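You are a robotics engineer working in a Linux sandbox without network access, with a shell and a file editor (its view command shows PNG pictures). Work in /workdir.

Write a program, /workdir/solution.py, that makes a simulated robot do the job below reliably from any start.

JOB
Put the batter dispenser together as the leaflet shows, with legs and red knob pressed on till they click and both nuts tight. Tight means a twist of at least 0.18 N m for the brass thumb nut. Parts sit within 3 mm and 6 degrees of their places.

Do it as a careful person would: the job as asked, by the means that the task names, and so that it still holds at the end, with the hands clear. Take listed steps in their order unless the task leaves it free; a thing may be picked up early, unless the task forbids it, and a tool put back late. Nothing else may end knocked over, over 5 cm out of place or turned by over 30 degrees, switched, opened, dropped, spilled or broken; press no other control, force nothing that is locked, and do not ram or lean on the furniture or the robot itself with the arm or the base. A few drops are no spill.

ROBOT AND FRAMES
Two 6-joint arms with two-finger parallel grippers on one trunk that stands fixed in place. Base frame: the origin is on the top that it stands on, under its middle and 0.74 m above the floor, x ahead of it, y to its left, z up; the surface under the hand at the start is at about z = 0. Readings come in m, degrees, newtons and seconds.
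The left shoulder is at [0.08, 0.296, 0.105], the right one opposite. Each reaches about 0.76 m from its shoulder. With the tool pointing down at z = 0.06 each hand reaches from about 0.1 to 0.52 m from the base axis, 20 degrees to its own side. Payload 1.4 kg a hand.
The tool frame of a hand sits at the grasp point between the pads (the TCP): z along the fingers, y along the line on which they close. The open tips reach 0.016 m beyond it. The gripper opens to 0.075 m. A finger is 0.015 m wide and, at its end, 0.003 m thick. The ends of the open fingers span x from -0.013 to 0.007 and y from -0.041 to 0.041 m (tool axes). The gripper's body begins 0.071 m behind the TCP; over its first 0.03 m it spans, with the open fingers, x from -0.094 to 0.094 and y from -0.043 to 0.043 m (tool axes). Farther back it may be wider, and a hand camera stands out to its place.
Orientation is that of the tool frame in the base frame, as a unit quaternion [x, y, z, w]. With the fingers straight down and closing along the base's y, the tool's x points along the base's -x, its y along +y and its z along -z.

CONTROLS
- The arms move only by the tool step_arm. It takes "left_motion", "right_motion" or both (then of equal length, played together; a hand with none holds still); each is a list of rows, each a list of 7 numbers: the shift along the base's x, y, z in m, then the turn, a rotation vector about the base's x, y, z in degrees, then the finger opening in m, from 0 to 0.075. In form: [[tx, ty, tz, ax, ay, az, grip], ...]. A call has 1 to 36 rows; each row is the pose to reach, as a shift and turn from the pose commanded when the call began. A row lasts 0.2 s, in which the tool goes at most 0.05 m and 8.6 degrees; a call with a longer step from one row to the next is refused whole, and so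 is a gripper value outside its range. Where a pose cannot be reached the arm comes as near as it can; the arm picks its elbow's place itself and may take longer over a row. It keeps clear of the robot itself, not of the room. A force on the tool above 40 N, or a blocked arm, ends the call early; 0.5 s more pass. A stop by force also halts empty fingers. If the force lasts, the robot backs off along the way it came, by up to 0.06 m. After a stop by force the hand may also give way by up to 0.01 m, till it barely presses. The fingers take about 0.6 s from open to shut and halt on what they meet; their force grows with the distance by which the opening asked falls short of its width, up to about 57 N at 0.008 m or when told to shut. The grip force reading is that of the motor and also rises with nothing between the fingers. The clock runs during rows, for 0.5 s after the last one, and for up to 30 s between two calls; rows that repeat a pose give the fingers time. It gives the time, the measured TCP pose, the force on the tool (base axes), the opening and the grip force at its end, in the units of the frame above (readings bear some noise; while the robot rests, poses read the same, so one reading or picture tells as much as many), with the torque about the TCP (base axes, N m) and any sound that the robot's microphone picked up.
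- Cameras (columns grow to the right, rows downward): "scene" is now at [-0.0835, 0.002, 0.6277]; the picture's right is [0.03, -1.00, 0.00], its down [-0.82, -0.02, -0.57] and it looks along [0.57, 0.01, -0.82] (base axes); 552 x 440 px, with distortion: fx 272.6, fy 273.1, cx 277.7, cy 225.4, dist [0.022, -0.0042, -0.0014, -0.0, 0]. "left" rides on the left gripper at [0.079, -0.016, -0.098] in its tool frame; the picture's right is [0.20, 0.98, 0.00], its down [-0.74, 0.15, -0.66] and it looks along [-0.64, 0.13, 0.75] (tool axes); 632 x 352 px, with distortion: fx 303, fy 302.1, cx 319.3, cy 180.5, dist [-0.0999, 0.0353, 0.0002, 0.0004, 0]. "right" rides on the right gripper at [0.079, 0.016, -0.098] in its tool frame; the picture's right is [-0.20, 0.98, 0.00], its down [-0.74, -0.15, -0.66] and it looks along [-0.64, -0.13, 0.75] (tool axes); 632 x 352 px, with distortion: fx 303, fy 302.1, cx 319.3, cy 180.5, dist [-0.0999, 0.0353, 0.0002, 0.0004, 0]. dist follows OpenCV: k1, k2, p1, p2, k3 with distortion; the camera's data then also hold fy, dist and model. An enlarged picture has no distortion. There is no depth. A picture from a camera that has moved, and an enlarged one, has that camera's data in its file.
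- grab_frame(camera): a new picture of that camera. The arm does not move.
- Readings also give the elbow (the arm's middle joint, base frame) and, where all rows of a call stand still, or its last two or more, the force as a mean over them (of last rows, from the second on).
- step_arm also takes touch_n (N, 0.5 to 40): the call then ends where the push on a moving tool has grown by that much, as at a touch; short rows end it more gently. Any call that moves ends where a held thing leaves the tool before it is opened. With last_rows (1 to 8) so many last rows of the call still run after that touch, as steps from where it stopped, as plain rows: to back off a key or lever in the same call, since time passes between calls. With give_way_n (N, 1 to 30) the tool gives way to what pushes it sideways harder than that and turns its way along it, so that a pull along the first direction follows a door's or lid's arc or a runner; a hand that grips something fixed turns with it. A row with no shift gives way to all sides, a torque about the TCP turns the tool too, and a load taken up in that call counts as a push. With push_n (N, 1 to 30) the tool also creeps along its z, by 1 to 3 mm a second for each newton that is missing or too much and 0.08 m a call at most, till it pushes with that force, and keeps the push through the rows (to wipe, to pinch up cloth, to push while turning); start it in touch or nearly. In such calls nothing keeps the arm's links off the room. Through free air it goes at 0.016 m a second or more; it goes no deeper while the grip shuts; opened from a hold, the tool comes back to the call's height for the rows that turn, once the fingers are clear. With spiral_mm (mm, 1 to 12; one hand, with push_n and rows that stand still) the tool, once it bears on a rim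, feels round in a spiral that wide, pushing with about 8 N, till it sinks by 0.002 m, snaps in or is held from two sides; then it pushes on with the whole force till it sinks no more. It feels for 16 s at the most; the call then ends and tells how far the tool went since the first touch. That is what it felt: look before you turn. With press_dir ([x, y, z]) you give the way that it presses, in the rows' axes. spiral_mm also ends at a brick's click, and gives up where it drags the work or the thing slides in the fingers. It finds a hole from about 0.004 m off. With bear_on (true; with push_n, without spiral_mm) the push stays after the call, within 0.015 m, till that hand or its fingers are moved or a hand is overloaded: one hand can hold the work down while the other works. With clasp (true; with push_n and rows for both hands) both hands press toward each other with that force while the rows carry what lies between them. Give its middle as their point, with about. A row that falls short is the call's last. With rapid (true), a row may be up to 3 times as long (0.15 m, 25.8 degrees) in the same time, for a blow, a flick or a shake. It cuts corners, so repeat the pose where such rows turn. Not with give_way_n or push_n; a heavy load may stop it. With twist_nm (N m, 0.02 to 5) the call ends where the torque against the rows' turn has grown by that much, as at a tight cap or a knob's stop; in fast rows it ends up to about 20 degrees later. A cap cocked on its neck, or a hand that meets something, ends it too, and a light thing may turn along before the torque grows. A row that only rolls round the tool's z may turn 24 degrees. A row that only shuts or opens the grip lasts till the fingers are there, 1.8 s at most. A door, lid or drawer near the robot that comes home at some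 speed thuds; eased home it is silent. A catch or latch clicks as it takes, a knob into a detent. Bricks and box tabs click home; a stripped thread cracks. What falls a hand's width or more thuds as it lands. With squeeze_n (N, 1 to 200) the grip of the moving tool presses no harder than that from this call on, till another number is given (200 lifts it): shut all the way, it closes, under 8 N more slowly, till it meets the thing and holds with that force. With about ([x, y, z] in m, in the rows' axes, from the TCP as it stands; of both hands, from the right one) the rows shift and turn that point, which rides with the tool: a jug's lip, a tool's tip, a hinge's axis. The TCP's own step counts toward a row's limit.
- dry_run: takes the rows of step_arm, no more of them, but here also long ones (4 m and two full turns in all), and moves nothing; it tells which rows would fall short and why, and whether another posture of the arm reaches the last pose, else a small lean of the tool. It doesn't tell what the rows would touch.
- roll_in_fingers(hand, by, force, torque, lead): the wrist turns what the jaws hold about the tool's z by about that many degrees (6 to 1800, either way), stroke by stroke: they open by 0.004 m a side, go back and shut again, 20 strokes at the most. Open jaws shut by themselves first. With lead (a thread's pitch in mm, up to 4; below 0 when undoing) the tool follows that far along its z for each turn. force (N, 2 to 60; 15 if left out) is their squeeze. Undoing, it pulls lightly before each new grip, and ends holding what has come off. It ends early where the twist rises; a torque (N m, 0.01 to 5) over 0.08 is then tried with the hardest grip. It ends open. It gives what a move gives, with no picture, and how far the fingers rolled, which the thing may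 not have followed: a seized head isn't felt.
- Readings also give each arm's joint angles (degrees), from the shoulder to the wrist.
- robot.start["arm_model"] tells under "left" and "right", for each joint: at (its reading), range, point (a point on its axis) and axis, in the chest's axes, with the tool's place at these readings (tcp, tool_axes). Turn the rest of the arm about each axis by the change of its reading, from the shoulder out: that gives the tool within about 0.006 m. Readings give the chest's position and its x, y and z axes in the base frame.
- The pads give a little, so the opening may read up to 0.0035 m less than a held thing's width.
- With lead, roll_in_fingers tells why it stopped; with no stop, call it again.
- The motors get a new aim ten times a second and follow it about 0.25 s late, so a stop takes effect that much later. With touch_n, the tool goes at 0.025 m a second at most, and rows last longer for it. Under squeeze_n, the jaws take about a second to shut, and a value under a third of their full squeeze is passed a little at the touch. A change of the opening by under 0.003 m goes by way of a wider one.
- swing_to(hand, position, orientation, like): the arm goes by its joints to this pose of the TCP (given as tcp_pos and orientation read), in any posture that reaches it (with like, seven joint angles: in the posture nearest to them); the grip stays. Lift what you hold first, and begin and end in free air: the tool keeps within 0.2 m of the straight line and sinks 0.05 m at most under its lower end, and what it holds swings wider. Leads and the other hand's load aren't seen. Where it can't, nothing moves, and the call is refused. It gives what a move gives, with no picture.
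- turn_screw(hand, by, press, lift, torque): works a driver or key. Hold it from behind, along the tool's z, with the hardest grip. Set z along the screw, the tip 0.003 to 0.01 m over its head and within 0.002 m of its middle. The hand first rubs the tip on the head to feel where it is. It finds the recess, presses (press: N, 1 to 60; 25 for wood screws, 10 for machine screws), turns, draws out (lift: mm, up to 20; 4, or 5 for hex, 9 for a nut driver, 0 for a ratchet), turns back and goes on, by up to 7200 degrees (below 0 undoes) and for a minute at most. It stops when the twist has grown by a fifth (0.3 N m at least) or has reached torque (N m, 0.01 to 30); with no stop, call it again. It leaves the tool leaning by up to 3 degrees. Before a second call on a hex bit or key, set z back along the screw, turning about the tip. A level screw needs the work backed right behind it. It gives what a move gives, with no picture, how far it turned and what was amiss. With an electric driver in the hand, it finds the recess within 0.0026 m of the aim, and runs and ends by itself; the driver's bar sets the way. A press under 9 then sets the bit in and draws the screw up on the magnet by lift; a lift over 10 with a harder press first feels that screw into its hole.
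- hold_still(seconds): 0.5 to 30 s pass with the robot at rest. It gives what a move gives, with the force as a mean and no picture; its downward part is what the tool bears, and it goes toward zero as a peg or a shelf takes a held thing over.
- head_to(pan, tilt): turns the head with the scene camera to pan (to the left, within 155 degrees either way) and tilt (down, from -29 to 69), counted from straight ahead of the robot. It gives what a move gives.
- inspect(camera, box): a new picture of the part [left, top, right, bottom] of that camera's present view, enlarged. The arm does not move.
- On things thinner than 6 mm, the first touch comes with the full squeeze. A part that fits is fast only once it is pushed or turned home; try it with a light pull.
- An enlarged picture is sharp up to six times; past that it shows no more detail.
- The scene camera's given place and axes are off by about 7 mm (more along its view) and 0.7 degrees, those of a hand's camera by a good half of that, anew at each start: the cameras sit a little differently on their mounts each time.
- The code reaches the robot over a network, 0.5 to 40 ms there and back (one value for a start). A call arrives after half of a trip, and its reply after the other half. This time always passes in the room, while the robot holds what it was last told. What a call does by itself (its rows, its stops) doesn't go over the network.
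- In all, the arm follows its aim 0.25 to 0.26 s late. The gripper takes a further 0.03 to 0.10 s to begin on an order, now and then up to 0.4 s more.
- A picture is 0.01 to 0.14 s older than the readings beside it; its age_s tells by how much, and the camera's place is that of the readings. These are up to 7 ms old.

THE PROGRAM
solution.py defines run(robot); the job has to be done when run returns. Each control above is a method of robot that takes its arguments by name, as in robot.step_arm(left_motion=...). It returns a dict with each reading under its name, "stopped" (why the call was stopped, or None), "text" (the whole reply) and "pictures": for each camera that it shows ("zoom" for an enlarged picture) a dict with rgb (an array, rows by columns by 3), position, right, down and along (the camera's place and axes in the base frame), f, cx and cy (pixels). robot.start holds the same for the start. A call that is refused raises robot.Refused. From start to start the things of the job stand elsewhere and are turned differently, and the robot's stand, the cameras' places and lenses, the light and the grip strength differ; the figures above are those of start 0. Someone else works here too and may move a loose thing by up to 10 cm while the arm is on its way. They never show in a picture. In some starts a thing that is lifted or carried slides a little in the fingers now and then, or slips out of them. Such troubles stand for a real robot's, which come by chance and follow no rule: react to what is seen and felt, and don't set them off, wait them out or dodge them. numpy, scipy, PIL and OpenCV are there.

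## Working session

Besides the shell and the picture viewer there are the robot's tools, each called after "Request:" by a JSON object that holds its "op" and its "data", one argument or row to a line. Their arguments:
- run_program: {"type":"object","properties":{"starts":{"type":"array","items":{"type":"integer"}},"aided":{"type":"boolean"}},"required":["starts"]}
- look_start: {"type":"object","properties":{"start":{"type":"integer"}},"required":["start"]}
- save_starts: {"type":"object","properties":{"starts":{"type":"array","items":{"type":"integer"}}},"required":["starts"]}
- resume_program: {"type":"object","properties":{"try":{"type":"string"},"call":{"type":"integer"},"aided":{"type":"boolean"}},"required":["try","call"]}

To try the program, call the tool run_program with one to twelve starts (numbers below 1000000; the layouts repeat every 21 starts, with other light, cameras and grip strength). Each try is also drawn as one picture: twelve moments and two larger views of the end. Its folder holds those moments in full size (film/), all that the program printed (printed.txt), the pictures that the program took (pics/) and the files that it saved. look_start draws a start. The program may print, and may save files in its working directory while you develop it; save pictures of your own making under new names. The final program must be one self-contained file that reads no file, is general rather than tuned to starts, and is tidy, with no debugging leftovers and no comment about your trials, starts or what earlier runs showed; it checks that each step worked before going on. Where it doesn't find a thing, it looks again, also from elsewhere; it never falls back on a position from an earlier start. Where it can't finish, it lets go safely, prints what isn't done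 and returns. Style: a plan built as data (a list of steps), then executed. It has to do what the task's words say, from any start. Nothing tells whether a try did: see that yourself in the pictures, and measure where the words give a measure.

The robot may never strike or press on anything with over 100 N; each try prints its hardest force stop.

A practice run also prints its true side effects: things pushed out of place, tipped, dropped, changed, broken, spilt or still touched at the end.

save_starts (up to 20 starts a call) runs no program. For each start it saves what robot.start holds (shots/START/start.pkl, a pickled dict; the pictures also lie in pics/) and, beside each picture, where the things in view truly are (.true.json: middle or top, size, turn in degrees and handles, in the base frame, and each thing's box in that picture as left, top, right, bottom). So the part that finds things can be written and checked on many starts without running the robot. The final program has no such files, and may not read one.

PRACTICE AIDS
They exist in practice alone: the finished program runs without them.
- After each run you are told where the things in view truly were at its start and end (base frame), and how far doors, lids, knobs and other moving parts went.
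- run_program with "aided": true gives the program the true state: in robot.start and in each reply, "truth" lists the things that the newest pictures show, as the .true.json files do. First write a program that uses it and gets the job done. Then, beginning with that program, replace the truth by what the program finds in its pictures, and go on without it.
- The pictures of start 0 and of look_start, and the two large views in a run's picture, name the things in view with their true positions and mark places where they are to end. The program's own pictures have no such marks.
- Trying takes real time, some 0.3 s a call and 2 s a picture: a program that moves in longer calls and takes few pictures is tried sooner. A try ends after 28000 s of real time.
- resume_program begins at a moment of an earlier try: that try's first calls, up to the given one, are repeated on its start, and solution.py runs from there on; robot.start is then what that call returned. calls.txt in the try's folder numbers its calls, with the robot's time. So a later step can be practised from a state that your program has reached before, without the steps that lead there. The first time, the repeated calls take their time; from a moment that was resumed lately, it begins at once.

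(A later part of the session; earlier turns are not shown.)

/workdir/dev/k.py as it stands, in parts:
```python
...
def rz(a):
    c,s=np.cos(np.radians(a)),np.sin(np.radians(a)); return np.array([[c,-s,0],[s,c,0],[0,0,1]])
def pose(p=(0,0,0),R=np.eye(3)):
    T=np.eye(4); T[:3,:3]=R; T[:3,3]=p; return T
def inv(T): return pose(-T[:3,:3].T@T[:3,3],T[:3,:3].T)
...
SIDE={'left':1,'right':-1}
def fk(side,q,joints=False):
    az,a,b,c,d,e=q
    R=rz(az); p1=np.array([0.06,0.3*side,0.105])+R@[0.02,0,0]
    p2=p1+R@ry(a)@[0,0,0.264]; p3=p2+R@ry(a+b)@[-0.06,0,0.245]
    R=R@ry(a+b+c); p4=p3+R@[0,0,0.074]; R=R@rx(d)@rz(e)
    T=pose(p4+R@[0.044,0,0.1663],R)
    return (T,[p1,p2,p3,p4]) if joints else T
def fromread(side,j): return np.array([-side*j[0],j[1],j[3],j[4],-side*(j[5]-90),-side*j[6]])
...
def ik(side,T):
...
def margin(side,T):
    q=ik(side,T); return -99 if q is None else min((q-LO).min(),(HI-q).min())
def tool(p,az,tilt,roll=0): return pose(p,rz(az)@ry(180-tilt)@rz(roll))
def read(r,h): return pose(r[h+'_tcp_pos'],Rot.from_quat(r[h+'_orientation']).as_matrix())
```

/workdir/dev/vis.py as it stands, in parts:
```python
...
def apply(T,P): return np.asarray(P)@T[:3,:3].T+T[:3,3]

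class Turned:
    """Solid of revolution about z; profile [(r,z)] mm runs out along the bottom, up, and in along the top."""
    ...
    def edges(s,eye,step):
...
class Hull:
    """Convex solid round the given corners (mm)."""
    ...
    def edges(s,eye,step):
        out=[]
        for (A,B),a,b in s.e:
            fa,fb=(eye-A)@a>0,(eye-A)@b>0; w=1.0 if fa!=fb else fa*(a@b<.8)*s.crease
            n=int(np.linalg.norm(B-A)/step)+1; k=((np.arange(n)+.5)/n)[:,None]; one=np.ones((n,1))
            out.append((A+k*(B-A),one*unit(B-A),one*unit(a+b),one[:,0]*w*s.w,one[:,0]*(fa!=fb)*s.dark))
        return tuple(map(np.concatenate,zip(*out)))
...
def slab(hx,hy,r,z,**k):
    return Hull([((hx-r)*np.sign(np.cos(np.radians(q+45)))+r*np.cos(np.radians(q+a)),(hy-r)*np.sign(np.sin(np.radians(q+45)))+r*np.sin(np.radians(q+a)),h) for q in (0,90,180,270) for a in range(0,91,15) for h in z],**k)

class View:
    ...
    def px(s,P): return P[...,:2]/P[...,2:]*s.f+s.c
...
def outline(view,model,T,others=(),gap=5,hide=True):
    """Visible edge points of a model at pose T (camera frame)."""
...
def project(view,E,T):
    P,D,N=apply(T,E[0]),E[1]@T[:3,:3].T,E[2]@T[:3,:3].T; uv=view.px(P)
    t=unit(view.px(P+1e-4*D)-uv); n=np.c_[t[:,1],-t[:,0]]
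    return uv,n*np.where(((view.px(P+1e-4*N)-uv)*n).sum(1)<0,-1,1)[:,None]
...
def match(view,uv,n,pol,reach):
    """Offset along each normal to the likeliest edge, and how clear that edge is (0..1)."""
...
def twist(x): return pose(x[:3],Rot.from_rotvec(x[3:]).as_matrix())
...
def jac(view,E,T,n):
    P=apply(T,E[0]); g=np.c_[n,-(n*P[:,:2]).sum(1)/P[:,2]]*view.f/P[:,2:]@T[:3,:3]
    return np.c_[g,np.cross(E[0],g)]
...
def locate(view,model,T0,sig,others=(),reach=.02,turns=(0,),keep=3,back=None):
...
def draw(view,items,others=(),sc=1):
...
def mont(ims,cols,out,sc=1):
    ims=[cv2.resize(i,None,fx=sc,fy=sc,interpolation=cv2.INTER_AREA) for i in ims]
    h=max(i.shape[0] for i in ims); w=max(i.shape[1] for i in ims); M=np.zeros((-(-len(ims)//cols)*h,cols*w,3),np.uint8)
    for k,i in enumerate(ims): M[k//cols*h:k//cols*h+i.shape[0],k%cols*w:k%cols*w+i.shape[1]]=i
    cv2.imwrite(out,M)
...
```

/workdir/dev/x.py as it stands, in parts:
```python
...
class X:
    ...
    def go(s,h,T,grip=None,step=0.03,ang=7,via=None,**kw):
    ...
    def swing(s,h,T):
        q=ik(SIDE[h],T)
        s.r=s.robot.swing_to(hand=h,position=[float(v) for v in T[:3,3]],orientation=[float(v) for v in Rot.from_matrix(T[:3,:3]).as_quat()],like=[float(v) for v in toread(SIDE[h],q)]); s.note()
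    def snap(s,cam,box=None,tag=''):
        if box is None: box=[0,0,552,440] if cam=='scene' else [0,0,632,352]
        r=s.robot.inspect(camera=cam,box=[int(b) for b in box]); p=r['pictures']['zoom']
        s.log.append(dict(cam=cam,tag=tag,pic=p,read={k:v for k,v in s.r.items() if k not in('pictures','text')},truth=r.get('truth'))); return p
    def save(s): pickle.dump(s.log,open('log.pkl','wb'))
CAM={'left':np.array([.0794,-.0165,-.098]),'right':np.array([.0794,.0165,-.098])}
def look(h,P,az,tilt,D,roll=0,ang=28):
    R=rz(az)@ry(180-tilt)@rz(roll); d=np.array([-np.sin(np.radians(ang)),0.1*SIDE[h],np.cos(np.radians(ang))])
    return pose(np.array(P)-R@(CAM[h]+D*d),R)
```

```bash
cd /workdir && cat > dev/ba.py <<'E'
from vis import *
import pickle
np.set_printoptions(precision=2,suppress=True,linewidth=170)
def bundle(make,par,free,views,Ts,others=None,its=4,reach=3,sig=3.0):
    """joint fit of shape parameters and per-view poses"""
    par=dict(par); p0=dict(par)
    for it in range(its):
        n=len(free); H=np.eye(n)/sig**2; g=np.array([p0[k]-par[k] for k in free])/sig**2; st=[]
        M=make(par); Mk=[make({**par,k:par[k]+1e-3}) for k in free]
        for vi,(v,T) in enumerate(zip(views,Ts)):
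            eye=inv(T)[:3,3]; step=5*np.linalg.norm(eye)/v.f
            ed=lambda M:tuple(map(np.concatenate,zip(*[m.edges(eye,step) for m in M if m.w>0])))
            from scipy.spatial import cKDTree
            E=outline(v,M,T,others[vi] if others else ()); uv,nn=project(v,E,T); d,q=match(v,uv,nn,E[4],reach); J=jac(v,E,T,nn)
            K=np.zeros((len(uv),n))
            for j,m in enumerate(Mk):
                A=ed(m)[0]; dist,ix=cKDTree(A).query(E[0]); K[:,j]=np.where(dist<1e-5,((v.px(apply(T,A[ix]))-uv)*nn).sum(1)/1e-3,0)
            w=q*E[3]/(1+(d/(reach/2))**2)**2; A=np.linalg.inv(J.T@(J*w[:,None])+np.diag([1e4]*3+[1e2]*3)); B=J.T@(K*w[:,None]); b=J.T@(w*d)
            H+=K.T@(K*w[:,None])-B.T@A@B; g+=K.T@(w*d)-B.T@A@b; st.append((A,B,b))
        x=np.linalg.solve(H,g)
        for k,a in zip(free,x): par[k]+=a
        Ts=[T@twist(A@(b-B@x)) for T,(A,B,b) in zip(Ts,st)]
    sd=np.sqrt(np.diag(np.linalg.inv(H)))
    print(', '.join(f'{k}={par[k]:.2f}({s:.2f})' for k,s in zip(free,sd)))
    return par,Ts
E
cat > dev/fitbase.py <<'E'
from ba import *
def make(p):
    s=slab(p['hx'],p['hy'],p['rc'],(0,p['t']))
    s=Hull(s.V*1e3+[0,p['oy'],0])
    m=[s,Turned([(p['ri'],p['t']),(p['ro'],p['t']),(p['ro'],p['rh']),(p['ri'],p['rh'])],dark=True,crease=0)]
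    for a in (90,p['a'],540-p['a']):
        m.append(Turned([(p['hole'],p['t']),(p['so'],p['t']),(p['so'],p['sh']),(p['ch'],p['sh']),(p['hole'],p['sh']-p['cd'])],at=p['R']*rz(a)[:2,0]))
    return m
par=dict(hx=86,hy=82,rc=14,t=10,oy=9,ri=28,ro=31.5,rh=13,a=205,hole=4.2,so=10,sh=24,ch=5.5,cd=1.5,R=70)
if __name__=='__main__':
    logs=[l for s in (16,37) for l in pickle.load(open(f'runs/005_start{s}/log.pkl','rb')) if l['tag']=='base']
    views=[View(l['pic']) for l in logs]; W=pose([.272,.068,0],rz(4))@pose([0,-.009,0]); M=make(par)
    import time; t=time.time()
    res=[locate(v,M,inv(v.T)@W,[30,30,30,6,6,6],reach=.045,turns=(-4,0,4)) for v in views]; print(time.time()-t,np.array([r[1] for r in res]))
    Ts=[r[0] for r in res]; ok=[i for i,r in enumerate(res) if r[1]>.25]
    par,T2=bundle(make,par,[k for k in par if k not in('hx',)],[views[i] for i in ok],[Ts[i] for i in ok],its=6)
    M=make(par); res=[locate(v,M,T,[30,30,30,6,6,6],reach=.03,turns=(-3,0,3)) for v,T in zip(views,Ts)]; print(np.array([r[1] for r in res]))
    pickle.dump((par,[r[:2] for r in res]),open('v/base.pkl','wb'))
    mont([draw(views[i],[(M,res[i][0])]) for i in (0,1,8,9,30,35)],3,'v/a.png')
E
python3 dev/fitbase.py
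```

```text
23.083650827407837 [0.64 0.6  0.59 0.61 0.63 0.64 0.63 0.63 0.57 0.4  0.58 0.67 0.31 0.31 0.32 0.34 0.63 0.62 0.63 0.44 0.61 0.6  0.61 0.6  0.62 0.65 0.68 0.66 0.67 0.58 0.61 0.57 0.61
 0.64 0.61 0.66 0.63 0.55 0.55 0.54 0.55 0.56 0.63 0.6  0.68 0.65 0.66 0.66 0.69 0.64 0.62 0.61 0.59 0.61 0.63 0.63 0.64 0.63 0.59 0.66 0.62 0.68 0.31 0.33 0.32 0.34
 0.64 0.6  0.61 0.31 0.61 0.59 0.61 0.61 0.61 0.63 0.67 0.69 0.67 0.53 0.52 0.52 0.53 0.62 0.56 0.65 0.63 0.52 0.51 0.5  0.53 0.55 0.58 0.56 0.59 0.62 0.63 0.64 0.65
 0.63]
hy=81.97(0.02), rc=15.28(0.05), t=8.71(0.03), oy=9.89(0.02), ri=28.64(0.02), ro=31.44(0.02), rh=12.99(0.03), a=204.85(0.02), hole=4.13(0.09), so=10.16(0.01), sh=23.05(0.03), ch=5.11(0.02), cd=2.43(0.32), R=70.37(0.02)
[0.73 0.72 0.71 0.73 0.73 0.72 0.73 0.73 0.68 0.75 0.7  0.76 0.39 0.48 0.48 0.46 0.73 0.73 0.73 0.71 0.73 0.74 0.73 0.73 0.73 0.64 0.71 0.68 0.64 0.72 0.67 0.69 0.69
 0.71 0.64 0.68 0.71 0.67 0.66 0.67 0.67 0.69 0.72 0.73 0.77 0.69 0.7  0.7  0.74 0.67 0.72 0.73 0.7  0.75 0.74 0.72 0.73 0.74 0.69 0.75 0.7  0.78 0.67 0.47 0.43 0.45
 0.75 0.7  0.72 0.72 0.74 0.73 0.75 0.75 0.73 0.61 0.64 0.69 0.68 0.6  0.59 0.56 0.59 0.65 0.57 0.63 0.66 0.61 0.6  0.6  0.61 0.6  0.66 0.67 0.67 0.63 0.63 0.64 0.67
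 0.62]
```

View /workdir/v/a.png

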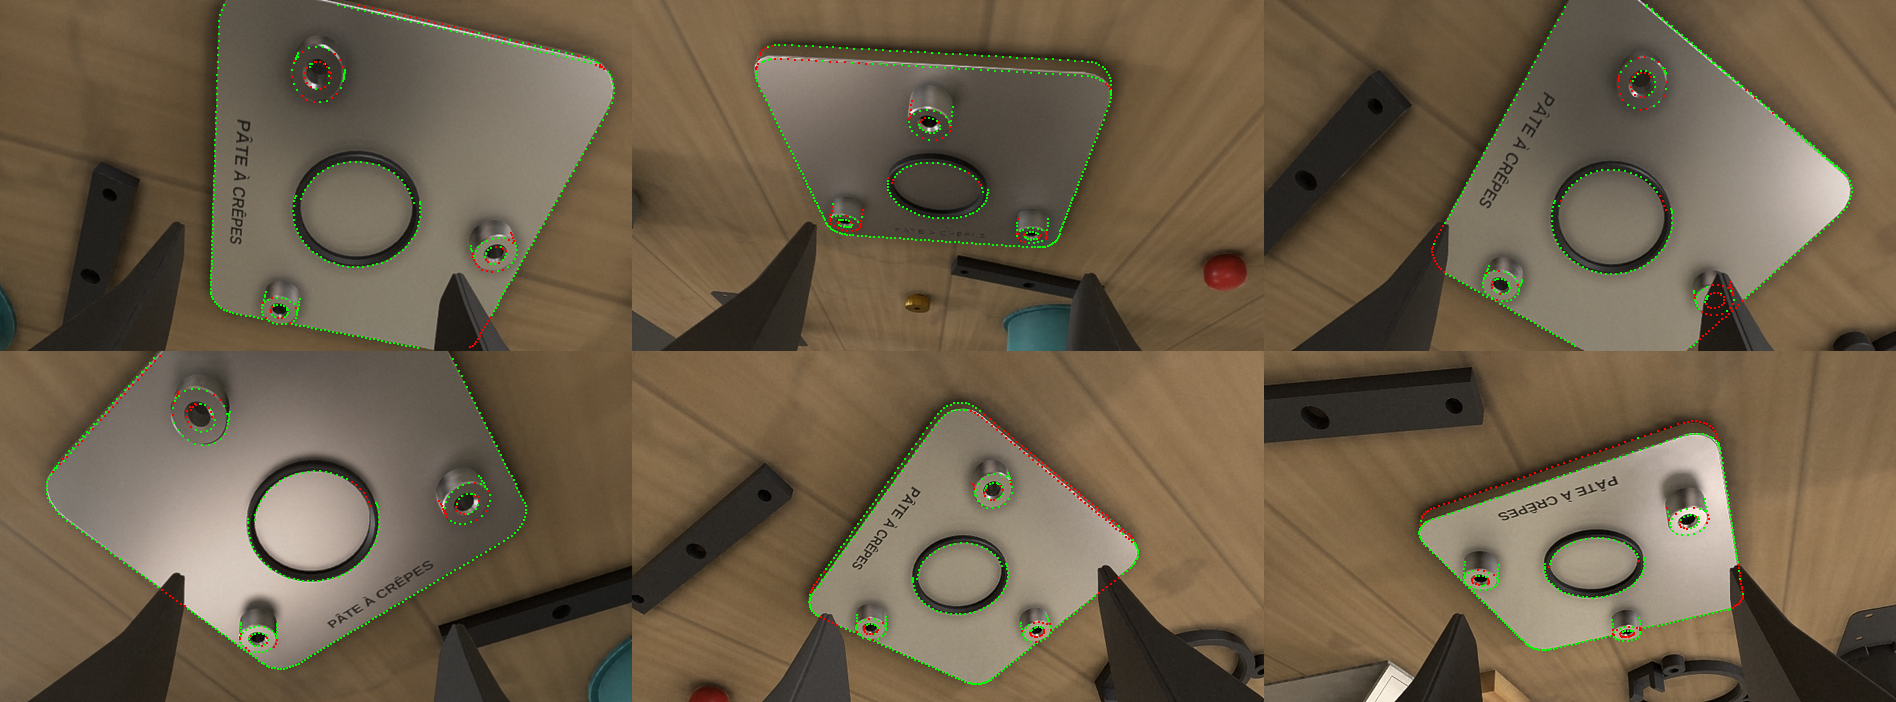

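```bash
cd /workdir && cat > dev/err1.py <<'E'
from fitbase import *
par,res=pickle.load(open('v/base.pkl','rb'))
W=pose([.272,.068,0],rz(4))@pose([0,-.01,0.001])
logs=[l for s in (16,37) for l in pickle.load(open(f'runs/005_start{s}/log.pkl','rb')) if l['tag']=='base']
D=[]
for i,(l,(T,s)) in enumerate(zip(logs,res)):
    if s<.55: continue
    h=l['cam']; v=View(l['pic']); q=fromread(SIDE[h],l['read'][h+'_joint angles']); Tr=read(l['read'],h); X=inv(Tr)@v.T
    T=T.copy(); T[:3,3]*=.995
    Tt=W@inv(T)@inv(X); e=inv(Tr)@Tt; D.append((i//50,h,ik(SIDE[h],Tr),Tr,Tt,X))
    if i<25 or 75<=i<88: print(i,h[0],q.round(0),'dp',(Tt[:3,3]-Tr[:3,3])*1e3,'rot tool',rv(e[:3,:3]),'dq',ik(SIDE[h],Tt)-ik(SIDE[h],Tr))
pickle.dump(D,open('v/err.pkl','wb'))
E
python3 dev/err1.py
```

```text
0 l [-46.  14.  88.  80.   1. -50.] dp [ -8.13 -16.71  -3.76] rot tool [ 4.98 -3.5   0.51] dq [-2.82 -4.09  5.35 -7.39  0.37 -2.43]
1 l [-14.  -5. 105.  80.  27.  81.] dp [ 2.13 -8.53  0.22] rot tool [-4.89 -2.2   3.54] dq [-0.87 -4.71  4.31 -5.88  1.4  -0.13]
2 l [-30. -18. 122.  61.  18.  74.] dp [ -1.41 -13.87   6.54] rot tool [-4.68 -2.77  2.5 ] dq [-2.52 -4.2   2.84 -4.99  0.43 -1.75]
3 l [-24. -39. 125.  71.  17.  61.] dp [ -0.66 -12.05   7.66] rot tool [-3.95 -4.61  2.61] dq [-2.74 -4.78  1.9  -3.9   0.81 -1.78]
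4 l [-32. -11. 107.  76.  12.  78.] dp [ -1.57 -14.63   2.85] rot tool [-5.07 -2.54  1.77] dq [-2.36 -3.99  3.33 -5.51  0.83 -1.82]
5 l [-31. -10. 105.  76.  14.  84.] dp [ -2.03 -15.37   3.09] rot tool [-5.22 -1.95  2.26] dq [-2.58 -4.07  3.48 -5.68  0.79 -1.78]
6 l [-31. -11. 106.  76.  13.  78.] dp [ -1.73 -15.11   3.01] rot tool [-4.92 -2.68  2.17] dq [-2.39 -3.95  3.26 -5.4   1.01 -1.5 ]
7 l [-32.  -8. 105.  77.  11.  77.] dp [ -1.54 -14.37   1.73] rot tool [-5.06 -2.65  1.79] dq [-2.19 -4.09  3.57 -5.62  1.   -1.6 ]
8 l [-43.  14.  85.  83.   5. -70.] dp [ -7.23 -15.81  -2.63] rot tool [ 5.79 -1.52  1.  ] dq [-2.68 -4.22  5.56 -7.56  0.36 -2.19]
9 l [-45.   6.  96.  77.   4.  90.] dp [ -6.34 -18.12  -1.04] rot tool [-5.67 -1.37  0.86] dq [-2.6  -3.5   4.15 -6.56  1.08 -2.16]
10 l [-11. -50. 141.  63.  30.  51.] dp [ 0.33 -5.54 10.08] rot tool [-3.3  -5.07  4.03] dq [-0.23 -6.42  1.4  -1.83  1.76  0.3 ]
11 l [-33.  -9. 102.  81.  13.  38.] dp [ -1.43 -14.12  -1.53] rot tool [-2.42 -5.52  2.03] dq [-2.16 -4.34  4.04 -6.23  1.09 -1.57]
16 l [-30.   1. 103.  75.  17. 101.] dp [ -1.45 -16.13   2.06] rot tool [-5.22 -0.13  2.52] dq [-2.39 -3.78  3.92 -6.28  0.82 -1.62]
17 l [-17. -28. 123.  71.  26.  36.] dp [ 0.95 -8.37  3.18] rot tool [-1.81 -5.24  3.5 ] dq [-1.35 -5.01  2.79 -4.39  1.19 -0.65]
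18 l [-45. -17. 120.  60.   5.  40.] dp [ -5.08 -18.18   3.22] rot tool [-2.72 -4.95  1.16] dq [-3.68 -3.28  2.57 -5.17 -0.26 -2.78]
19 l [ -1.  -9. 117.  78.  36.  97.] dp [ 3.26 -3.08  0.13] rot tool [-4.84 -0.89  4.39] dq [ 0.35 -4.66  3.99 -4.89  1.53  1.37]
20 l [-22. -10. 111.  74.  24.  67.] dp [  1.13 -10.82   1.12] rot tool [-4.34 -3.35  3.03] dq [-1.48 -4.56  3.92 -5.86  1.1  -0.97]
21 l [-22.  -7. 109.  74.  23.  66.] dp [  1.13 -11.07   0.57] rot tool [-4.36 -3.39  3.01] dq [-1.47 -4.54  4.1  -6.07  1.13 -0.96]
22 l [-22.  -7. 109.  75.  24.  69.] dp [  0.45 -11.53   1.1 ] rot tool [-4.44 -3.08  3.22] dq [-1.67 -4.61  4.03 -5.95  1.08 -0.99]
23 l [-22.  -7. 109.  74.  24.  68.] dp [  0.92 -10.85   0.98] rot tool [-4.52 -3.17  3.  ] dq [-1.48 -4.62  4.13 -6.1   1.05 -1.08]
24 l [ -8. -16. 114.  77.  28.  95.] dp [ 2.5  -6.35  3.73] rot tool [-5.19 -0.99  3.69] dq [-0.46 -4.79  3.49 -4.76  1.41  0.35]
75 r [ 34.  14.  92.  68. -33. -84.] dp [-2.39 -6.39 -1.76] rot tool [-0.48  1.41  4.79] dq [-0.1   0.25 -0.24  0.87  1.32  4.24]
76 r [ 35.   8.  84.  82. -24. -60.] dp [-1.41 -3.26 -0.82] rot tool [0.   1.95 4.78] dq [ 0.25  0.97 -1.04  1.08  1.68  4.61]
77 r [ 24. -14. 121.  56. -35. -81.] dp [-4.21 -1.56 -0.14] rot tool [-0.5   1.82  4.73] dq [ 1.11  0.28 -0.87  0.91  2.01  5.43]
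78 r [ 26.   2. 107.  62. -36. -84.] dp [-2.91 -3.41  0.19] rot tool [-0.43  1.78  4.96] dq [ 0.51  0.37 -0.98  1.09  1.77  5.09]
79 r [60.  4. 86. 75. -4.  3.] dp [ 2.25 -2.66 -2.96] rot tool [2.26 2.19 3.87] dq [-0.04  1.8  -1.45  2.04  2.05  3.73]
80 r [61.  9. 81. 79. -4.  3.] dp [ 1.09 -2.43 -0.81] rot tool [2.86 2.52 4.15] dq [ 0.43  2.23 -2.5   3.01  2.71  4.45]
81 r [62.  8. 84. 77. -2.  3.] dp [ 2.18 -2.91 -2.31] rot tool [2.52 2.46 4.  ] dq [ 0.07  2.05 -1.89  2.5   2.32  4.02]
82 r [58.  3. 86. 75. -5.  2.] dp [ 1.07 -2.1  -0.36] rot tool [2.51 2.63 3.69] dq [ 0.38  2.35 -2.7   3.15  2.4   3.87]
83 r [ 49.  14.  88.  67. -16. -79.] dp [-3.1  -6.78 -3.18] rot tool [-0.74  2.14  4.26] dq [0.49 0.18 0.22 0.71 2.01 4.43]
84 r [ 62. -12. 125.  35.  -0. -25.] dp [ 0.78 -8.35 -3.51] rot tool [0.83 2.77 3.48] dq [-0.39  0.68 -0.53  2.05  1.67  3.18]
85 r [ 50.  -6. 105.  60. -13. -37.] dp [-0.88 -3.85 -2.87] rot tool [0.63 2.56 4.03] dq [ 0.37  1.14 -0.8   1.34  2.12  4.04]
86 r [ 55.   4.  96.  62.  -8. -36.] dp [ 0.72 -4.95 -3.23] rot tool [0.61 2.62 4.14] dq [-0.02  1.27 -0.91  1.48  1.97  3.89]
87 r [ 59.  -4. 100.  64.  -3. -15.] dp [ 0.11 -5.43 -1.52] rot tool [1.5  2.68 3.99] dq [ 0.05  1.22 -1.13  2.17  2.1   3.96]
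```

```bash
cd /workdir && cat > dev/err2.py <<'E'
from ba import *
from scipy.optimize import least_squares
D=pickle.load(open('v/err.pkl','rb'))
def model(kind,x,sd,q):
    Wd=pose([x[12]/1e3,x[13]/1e3,0],np.eye(3))@pose([.272,.068,0])@pose(R=rz(x[14]))@pose([-.272,-.068,0])
    T=fk(sd,q+x[:6])
    if 'B' in kind: T[:3,:3]=fk(sd,q+x[:6]+np.r_[0,0,0,x[15:18]])[:3,:3]
    if 'W' in kind: T[:3,:3]=vr(x[18:21])@T[:3,:3]
    if 'P' in kind: T[:3,3]+=x[21:24]/1e3
    return Wd@T@pose(x[6:9]/1e3,vr(x[9:12]))
for run in (0,1):
  for h in SIDE:
    d=[a for a in D if a[0]==run and a[1]==h]
    for kind in ('A','AB','AW','ABWP'):
        def f(x):
            out=[]
            for _,_,q,Tr,Tt,X in d:
                e=inv(model(kind,x,SIDE[h],q))@Tt; out+=[*e[:3,3]*1e3,*rv(e[:3,:3])*4]
            return np.r_[out,x/np.r_[[5]*6,[4]*3,[.5]*3,.5,.5,.3,[5]*6,[10]*3]]
        r=least_squares(f,np.zeros(24)); e=r.fun[:-24].reshape(-1,6); x=r.x
        print(run,h,kind,'rms mm',e[:,:3].std(0),'deg',e[:,3:].std(0)/4,'dq',x[:6],'cam',x[6:12],'B',x[15:18],'W',x[18:21],x[21:24])
E
python3 dev/err2.py
```

```text
0 left A rms mm [1.49 1.07 2.77] deg [0.21 0.27 0.22] dq [-2.32 -1.92  3.2  -6.88  1.    0.34] cam [-0.19 -0.05 -6.99 -0.12 -0.47  0.  ] B [0. 0. 0.] W [0. 0. 0.] [0. 0. 0.]
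0 left AB rms mm [1.67 1.09 1.18] deg [0.25 0.26 0.2 ] dq [-2.4   1.95 -0.07 -2.48  1.03 -3.39] cam [ 0.04  3.45 -8.77 -0.01 -0.37  0.03] B [-5.4  -0.13  3.1 ] W [0. 0. 0.] [0. 0. 0.]
0 left AW rms mm [1.53 1.02 2.03] deg [0.18 0.39 0.21] dq [-2.34 -0.37  2.08 -5.24  1.34  1.01] cam [-0.34 -0.97 -8.71  0.29 -0.25  0.15] B [-0. -0.  0.] W [-0.95 -2.03  1.83] [0. 0. 0.]
0 left ABWP rms mm [0.44 0.33 0.44] deg [0.15 0.18 0.12] dq [-0.26  0.2  -0.48 -5.17  1.15  0.35] cam [-0.22  0.92  1.94  0.21 -0.41 -0.  ] B [-0.2   0.84 -0.41] W [ 0.8  -0.91 -0.25] [-20.47   2.79  -0.81]
0 right A rms mm [0.9  0.67 0.98] deg [0.16 0.15 0.2 ] dq [-0.49  1.   -0.56  1.69  0.96  3.46] cam [ 0.41 -1.52 -0.56  0.75  0.01  0.05] B [0. 0. 0.] W [0. 0. 0.] [0. 0. 0.]
0 right AB rms mm [0.69 0.66 0.86] deg [0.18 0.13 0.19] dq [-1.21  0.96 -0.26  1.47 -0.59  1.07] cam [ 0.29  0.01 -1.33  0.46 -0.15  0.02] B [0.08 1.73 1.83] W [0. 0. 0.] [0. 0. 0.]
0 right AW rms mm [0.72 0.65 0.87] deg [0.12 0.1  0.14] dq [-1.07  1.26 -0.6   1.86 -0.29  4.13] cam [ 0.17 -2.21 -1.37  0.21 -0.05  0.08] B [-0. -0. -0.] W [-0.65 -1.85  0.67] [0. 0. 0.]
0 right ABWP rms mm [0.7  0.64 0.85] deg [0.12 0.1  0.13] dq [-0.95  0.88 -0.07  1.13 -0.65  1.54] cam [ 0.2  -0.06 -0.61  0.18  0.    0.02] B [0.77 0.56 2.49] W [-0.34 -1.81  0.59] [ 1.38 -1.92  1.02]
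1 left A rms mm [1.46 1.08 2.78] deg [0.18 0.29 0.24] dq [-2.51 -1.86  3.23 -6.95  0.96  0.99] cam [-1.87 -1.13 -8.07 -0.91 -0.28  0.02] B [0. 0. 0.] W [0. 0. 0.] [0. 0. 0.]
1 left AB rms mm [1.6  1.07 1.11] deg [0.24 0.26 0.21] dq [-2.44  2.   -0.03 -2.58  1.23 -4.38] cam [ -1.41   3.26 -10.08  -0.83  -0.22   0.05] B [-5.28 -0.37  4.91] W [0. 0. 0.] [0. 0. 0.]
1 left AW rms mm [1.44 1.03 2.09] deg [0.18 0.39 0.21] dq [-2.41 -0.37  2.1  -5.33  1.44  1.61] cam [-2.05 -2.36 -9.6  -0.45  0.04  0.21] B [0. 0. 0.] W [-0.88 -2.06  1.81] [0. 0. 0.]
1 left ABWP rms mm [0.43 0.47 0.54] deg [0.15 0.18 0.14] dq [-0.06  0.36 -0.64 -4.89  1.24  0.25] cam [-1.92  0.36  0.35 -0.55 -0.25  0.  ] B [-0.46  0.72  0.49] W [ 0.84 -0.9  -0.24] [-21.21   1.15  -1.4 ]
1 right A rms mm [1.3  0.79 1.01] deg [0.19 0.18 0.17] dq [-0.29  0.87 -0.32  1.62  0.93  3.55] cam [-2.69 -1.35 -1.01  1.12  0.27  0.05] B [0. 0. 0.] W [0. 0. 0.] [0. 0. 0.]
1 right AB rms mm [0.92 0.79 0.97] deg [0.21 0.16 0.16] dq [-1.13  1.28 -0.4   1.89 -0.88  1.55] cam [-3.04 -0.2  -2.3   0.79  0.11  0.01] B [-0.49  2.02  1.37] W [0. 0. 0.] [0. 0. 0.]
1 right AW rms mm [1.04 0.75 0.96] deg [0.15 0.17 0.15] dq [-0.89  0.98 -0.23  1.62 -0.32  4.23] cam [-2.85 -2.04 -1.65  0.64  0.13  0.07] B [-0. -0.  0.] W [-0.86 -1.68  0.72] [0. 0. 0.]
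1 right ABWP rms mm [0.82 0.7  0.98] deg [0.16 0.16 0.14] dq [-0.98  1.37  0.94  0.54 -1.16  1.62] cam [-1.63 -0.26  0.43  0.69  0.08  0.02] B [-0.62  1.24  2.32] W [-0.76 -1.15  0.78] [ 1.78 -1.17  9.24]
```

```bash
cd /workdir && cat >> dev/x.py <<'E'
ERR={'left':(np.array([-.2,.3,-.5,-5.2,1.3,0]),np.array([-.0205,.002,0])),'right':(np.array([-.5,1,-.5,1.7,1,3.5]),np.zeros(3))}
def cmd(h,T):
    dq,P=ERR[h]; T=T.copy(); T[:3,3]-=P; return fk(SIDE[h],ik(SIDE[h],T)-dq)
def true(h,T):
    dq,P=ERR[h]; T=fk(SIDE[h],ik(SIDE[h],T)+dq); T[:3,3]+=P; return T
def camof(h):
    s=SIDE[h]; R=np.array([[.2027*s,-.7377,-.644],[.9792,.1526*s,.133*s],[0.0012*s,-.6577,.7532]]); u,_,vt=np.linalg.svd(R); return pose(CAM[h],u@vt)
def boxat(x,h,P,size):
    c=inv(true(h,x.T(h))@camof(h))@[*P,1]; u,v=c[:2]/c[2]*303+[319,180]; hh=min(max(size*303/c[2]/2,30),175); w=hh*632/352
    u=np.clip(u,w,632-w); v=np.clip(v,hh,352-hh); return [u-w,v-hh,u+w,v+hh]
E
cat > solution.py <<'E'
import sys; sys.path.insert(0,'/workdir/dev')
from x import *
def run(robot):
    x=X(robot); rng=np.random.default_rng(1)
    x.swing('left',tool([.3,.35,.28],0,45)); x.swing('right',tool([.3,-.35,.28],0,45))
    jobs=[('left','ring',[.246,.305,.01],.15,8,.17,(-10,45),(.24,.3)),('left','cup',[.344,.543,.018],.08,3,.08,(0,45),(.2,.25)),
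          ('left','rods',[.431,.27,.09],.19,4,.2,(20,70),(.22,.3)),('left','plunger',[.433,.221,.13],.06,2,.17,(40,60),(.22,.3)),('left','ball',[.433,.221,.03],.05,2,.12,(30,50),(.24,.3)),
          ('right','funnel',[.421,-.22,.1],.2,10,.16,(0,60),(.27,.34)),('right','stud',[.41,-.14,.125],.05,2,.15,(30,60),(.2,.3)),('right','bar',[.361,-.078,.005],.14,4,.1,(0,35),(.24,.3)),
          ('right','nut',[.26,-.158,.007],.045,4,.05,(0,40),(.17,.22)),('left','knob',[.501,-.012,.012],.05,4,.06,(20,45),(.2,.25))]
    for h,tag,P,size,N,zmin,tl,dd in jobs:
        sd=SIDE[h]; n=0; az0=np.degrees(np.arctan2(P[1]-.3*sd,P[0]-.06))
        if tag=='knob': x.swing('right',tool([.3,-.35,.28],0,45))
        for _ in range(3000):
            T=look(h,P,az0+rng.uniform(-90,90),rng.uniform(*tl),rng.uniform(*dd),roll=rng.uniform(-20,20)); C=(T@[*CAM[h],1])
            if tag=='ring': zmin=.09 if T[0,3]<.33 else .2
            if margin(sd,T)<8 or T[2,3]<zmin or T[0,3]<0.12 or C[0]<0.1 or C[2]<0.11 or T[0,3]>.47: continue
            try:
                x.swing(h,cmd(h,T))
            except robot.Refused as e: print(e); continue
            n+=1; x.r=robot.hold_still(seconds=.5); x.snap(h,boxat(x,h,P,size),tag=tag)
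            if n>=N: break
        x.swing(h,tool([.25,.35*sd,.28],0,45))
    x.swing('left',tool([.3,.45,.28],30,45))
    x.r=robot.head_to(pan=0,tilt=45)
    for k,(az,tilt,roll) in enumerate([(60,60,0),(70,80,90),(70,80,-90),(45,45,45),(30,20,0)]):
        T=tool([.3,.0,.25 if k<4 else .2],az,tilt,roll); print(margin(-1,T)); x.swing('right',cmd('right',T)); x.r=robot.hold_still(seconds=.5); x.snap('scene',[200,100,450,300],tag='hand')
    for h in SIDE:
        for g in (.075,.04,.012,0):
            x.go(h,x.T(h),grip=g); x.r=robot.hold_still(seconds=.5); x.snap(h,None,tag='fing')
    x.save()
E

```

```text
(no output)
```

Request:
{"op": "run_program", "data": {
  "starts": [16],
  "aided": true
}}

```text
start 16: the program ran to its end; ended at 141 s after 183 calls; force stops 0; side effects: none; picture: runs/006_start16/film.png
truly, at the start (base frame, m): dispenser base middle [0.272, 0.068, 0.012], turned 4.0 degrees; drip cup middle [0.344, 0.543, 0.018], turned -35.0 degrees; carrier ring middle [0.246, 0.305, 0.014], turned -60.0 degrees; batter funnel middle [0.421, -0.244, 0.07], turned -90.0 degrees; valve plunger middle [0.433, 0.221, 0.078], turned -88.0 degrees; guide bar middle [0.361, -0.078, 0.005], turned 167.0 degrees; dispenser leg middle [0.428, 0.365, 0.075], turned -88.0 degrees; dispenser leg middle [0.43, 0.317, 0.075], turned -88.0 degrees; dispenser leg middle [0.431, 0.269, 0.075], turned -88.0 degrees; brass thumb nut middle [0.26, -0.158, 0.007], turned -146.0 degrees; brass thumb nut middle [0.281, -0.413, 0.007], turned 140.0 degrees; red plunger knob middle [0.501, -0.012, 0.013], turned 92.0 degrees; drying block middle [0.431, 0.293, 0.011], turned -88.0 degrees; funnel rest middle [0.421, -0.199, 0.038], turned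 -80.0 degrees; dispenser leaflet middle [0.579, 0.35, 0.133], turned -90.0 degrees
truly, at the end (base frame, m): dispenser base middle [0.272, 0.068, 0.012], turned 4.0 degrees; drip cup middle [0.344, 0.543, 0.018], turned -35.0 degrees; carrier ring middle [0.246, 0.305, 0.014], turned -60.0 degrees; batter funnel middle [0.437, -0.253, 0.07], turned -85.0 degrees; valve plunger middle [0.433, 0.221, 0.078], turned -88.0 degrees; guide bar middle [0.361, -0.078, 0.005], turned 167.0 degrees; dispenser leg middle [0.428, 0.365, 0.075], turned -88.0 degrees; dispenser leg middle [0.43, 0.317, 0.075], turned -88.0 degrees; dispenser leg middle [0.431, 0.269, 0.075], turned -88.0 degrees; brass thumb nut middle [0.26, -0.158, 0.007], turned -146.0 degrees; red plunger knob middle [0.501, -0.012, 0.013], turned 92.0 degrees; funnel rest middle [0.433, -0.207, 0.038], turned -77.0 degrees; drying block middle [0.431, 0.293, 0.011], turned -88.0 degrees; dispenser leaflet middle [0.579, 0.35, 0.133], turned -90.0 degrees
60.04262895003899
36.237387158421
24.0843971825838
39.604762798921314
9.916665137740651
```

```bash
cd /workdir && cat > tools/sh.py <<'E'
import sys,glob; sys.path.insert(0,'/workdir/dev')
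from ba import *
d=sorted(glob.glob('/workdir/runs/'+sys.argv[1]+'*'))[-1]; L=pickle.load(open(d+'/log.pkl','rb')); tags=sys.argv[4:]
ims=[]
for i,l in enumerate(L):
    if l['tag'] in tags or str(i) in tags or not tags:
        im=l['pic']['rgb'][...,::-1].copy(); im=(255*(im/255)**.75).astype(np.uint8); cv2.putText(im,f"{i} {l['tag']}",(3,16),0,.6,(0,255,255),1); ims.append(im)
mont(ims,int(sys.argv[2]),'/workdir/v/a.png',float(sys.argv[3]))
E
cat runs/006*/printed.txt; python3 tools/sh.py 006 3 0.8 ring cup plunger ball
```

```text
60.04262895003899
36.237387158421
24.0843971825838
39.604762798921314
9.916665137740651
```

View /workdir/v/a.png

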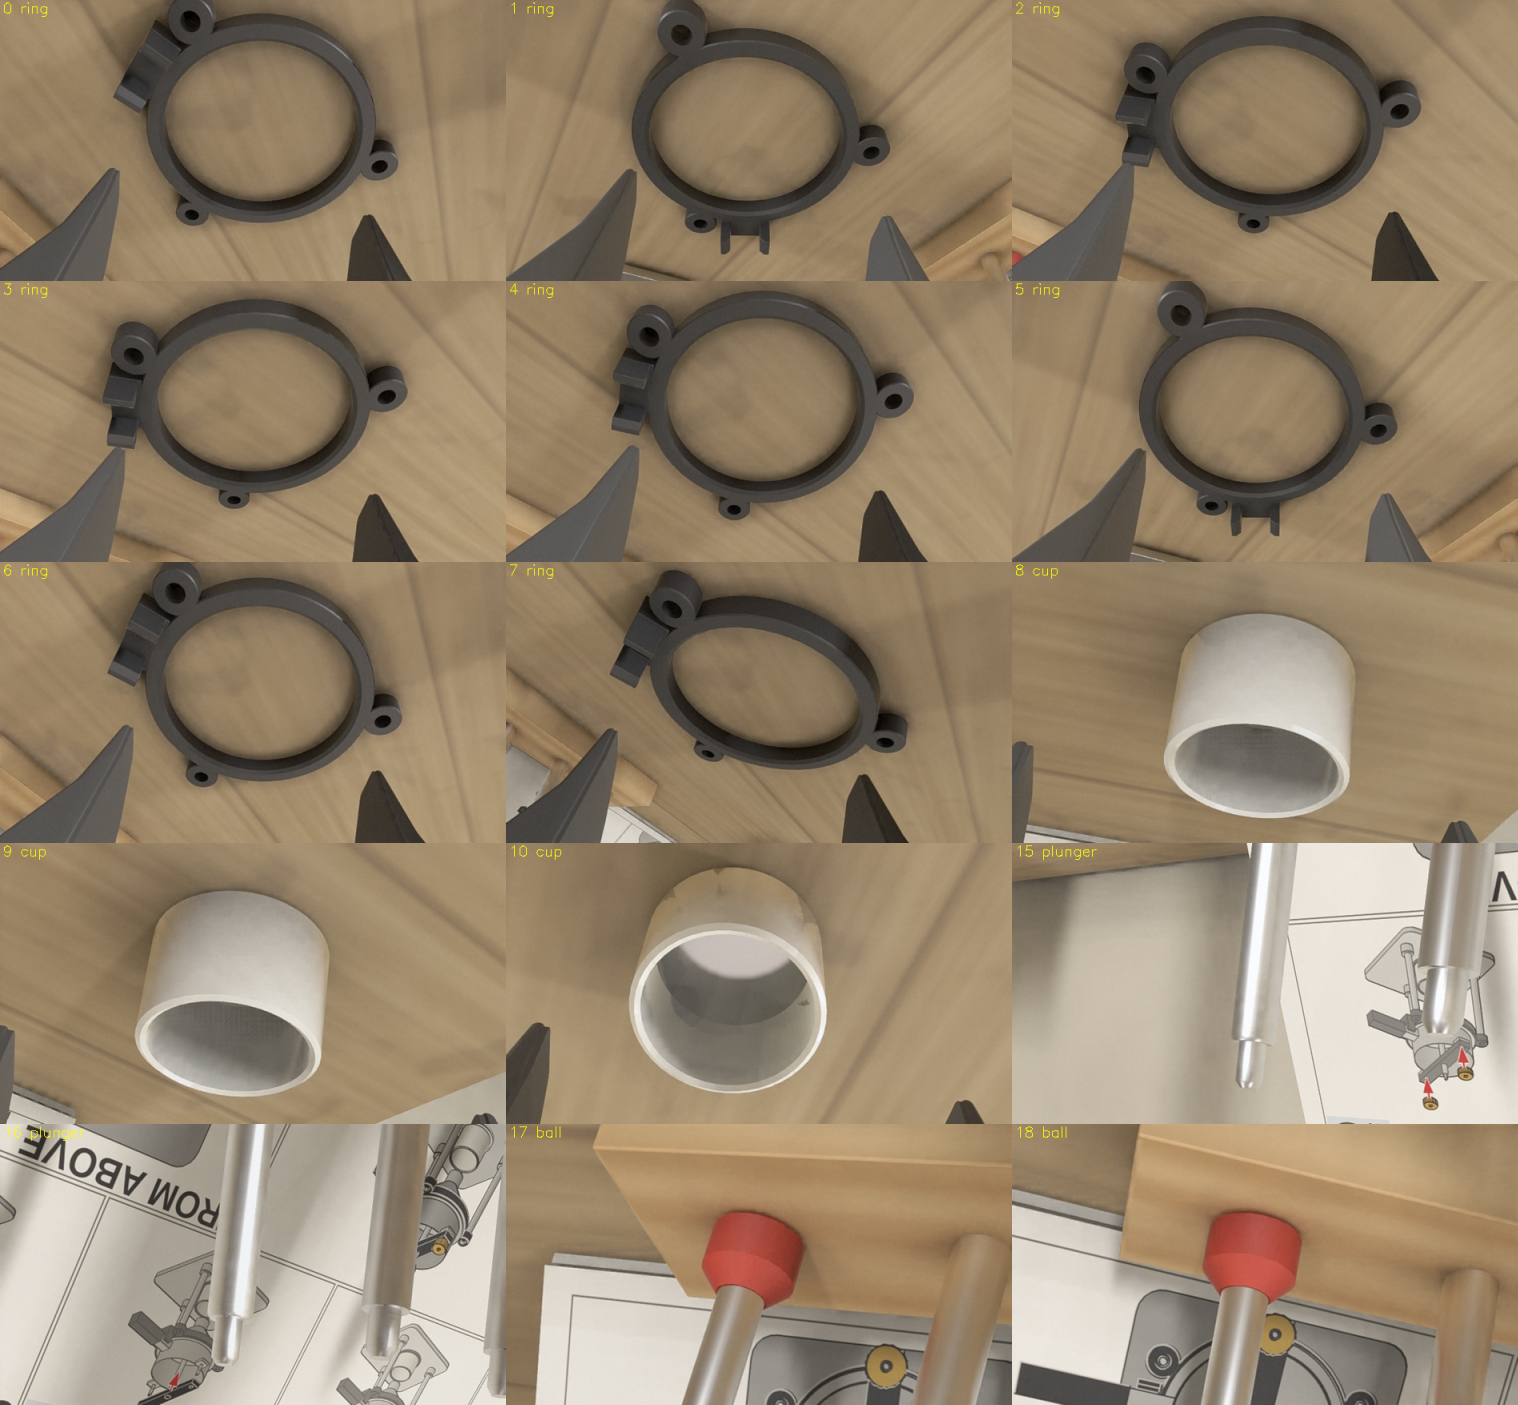

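```bash
cd /workdir && python3 tools/sh.py 006 4 0.72 funnel stud 31 nut 39 40 11 12
```

```text
(no output)
```

View /workdir/v/a.png

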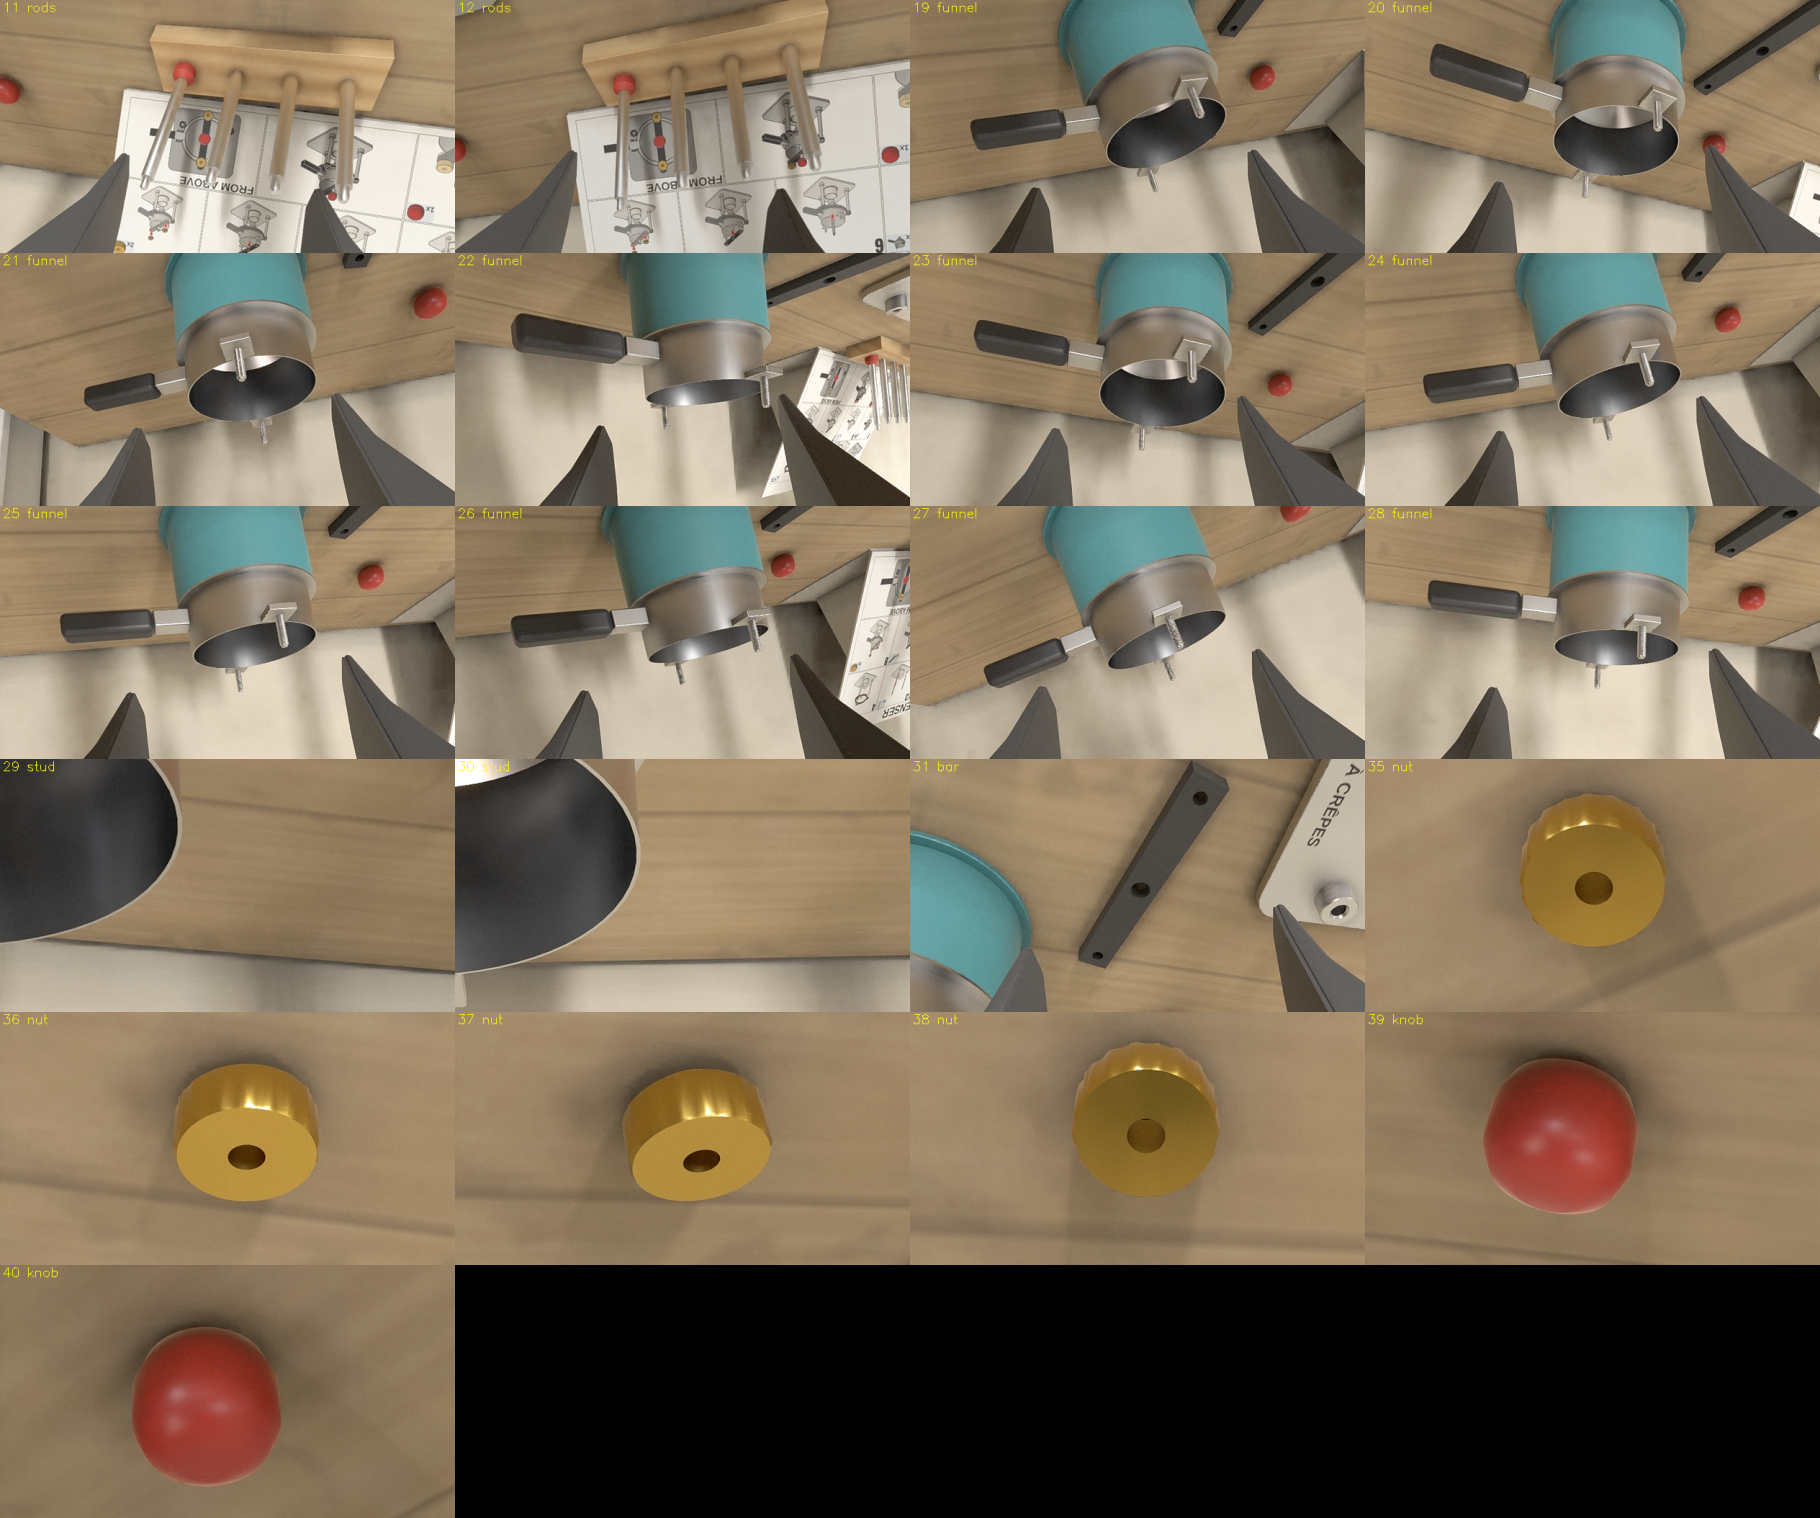

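```bash
cd /workdir && python3 tools/sh.py 006 3 0.9 hand 48 49 50 51 && cp v/a.png v/b.png
```

```text
(no output)
```

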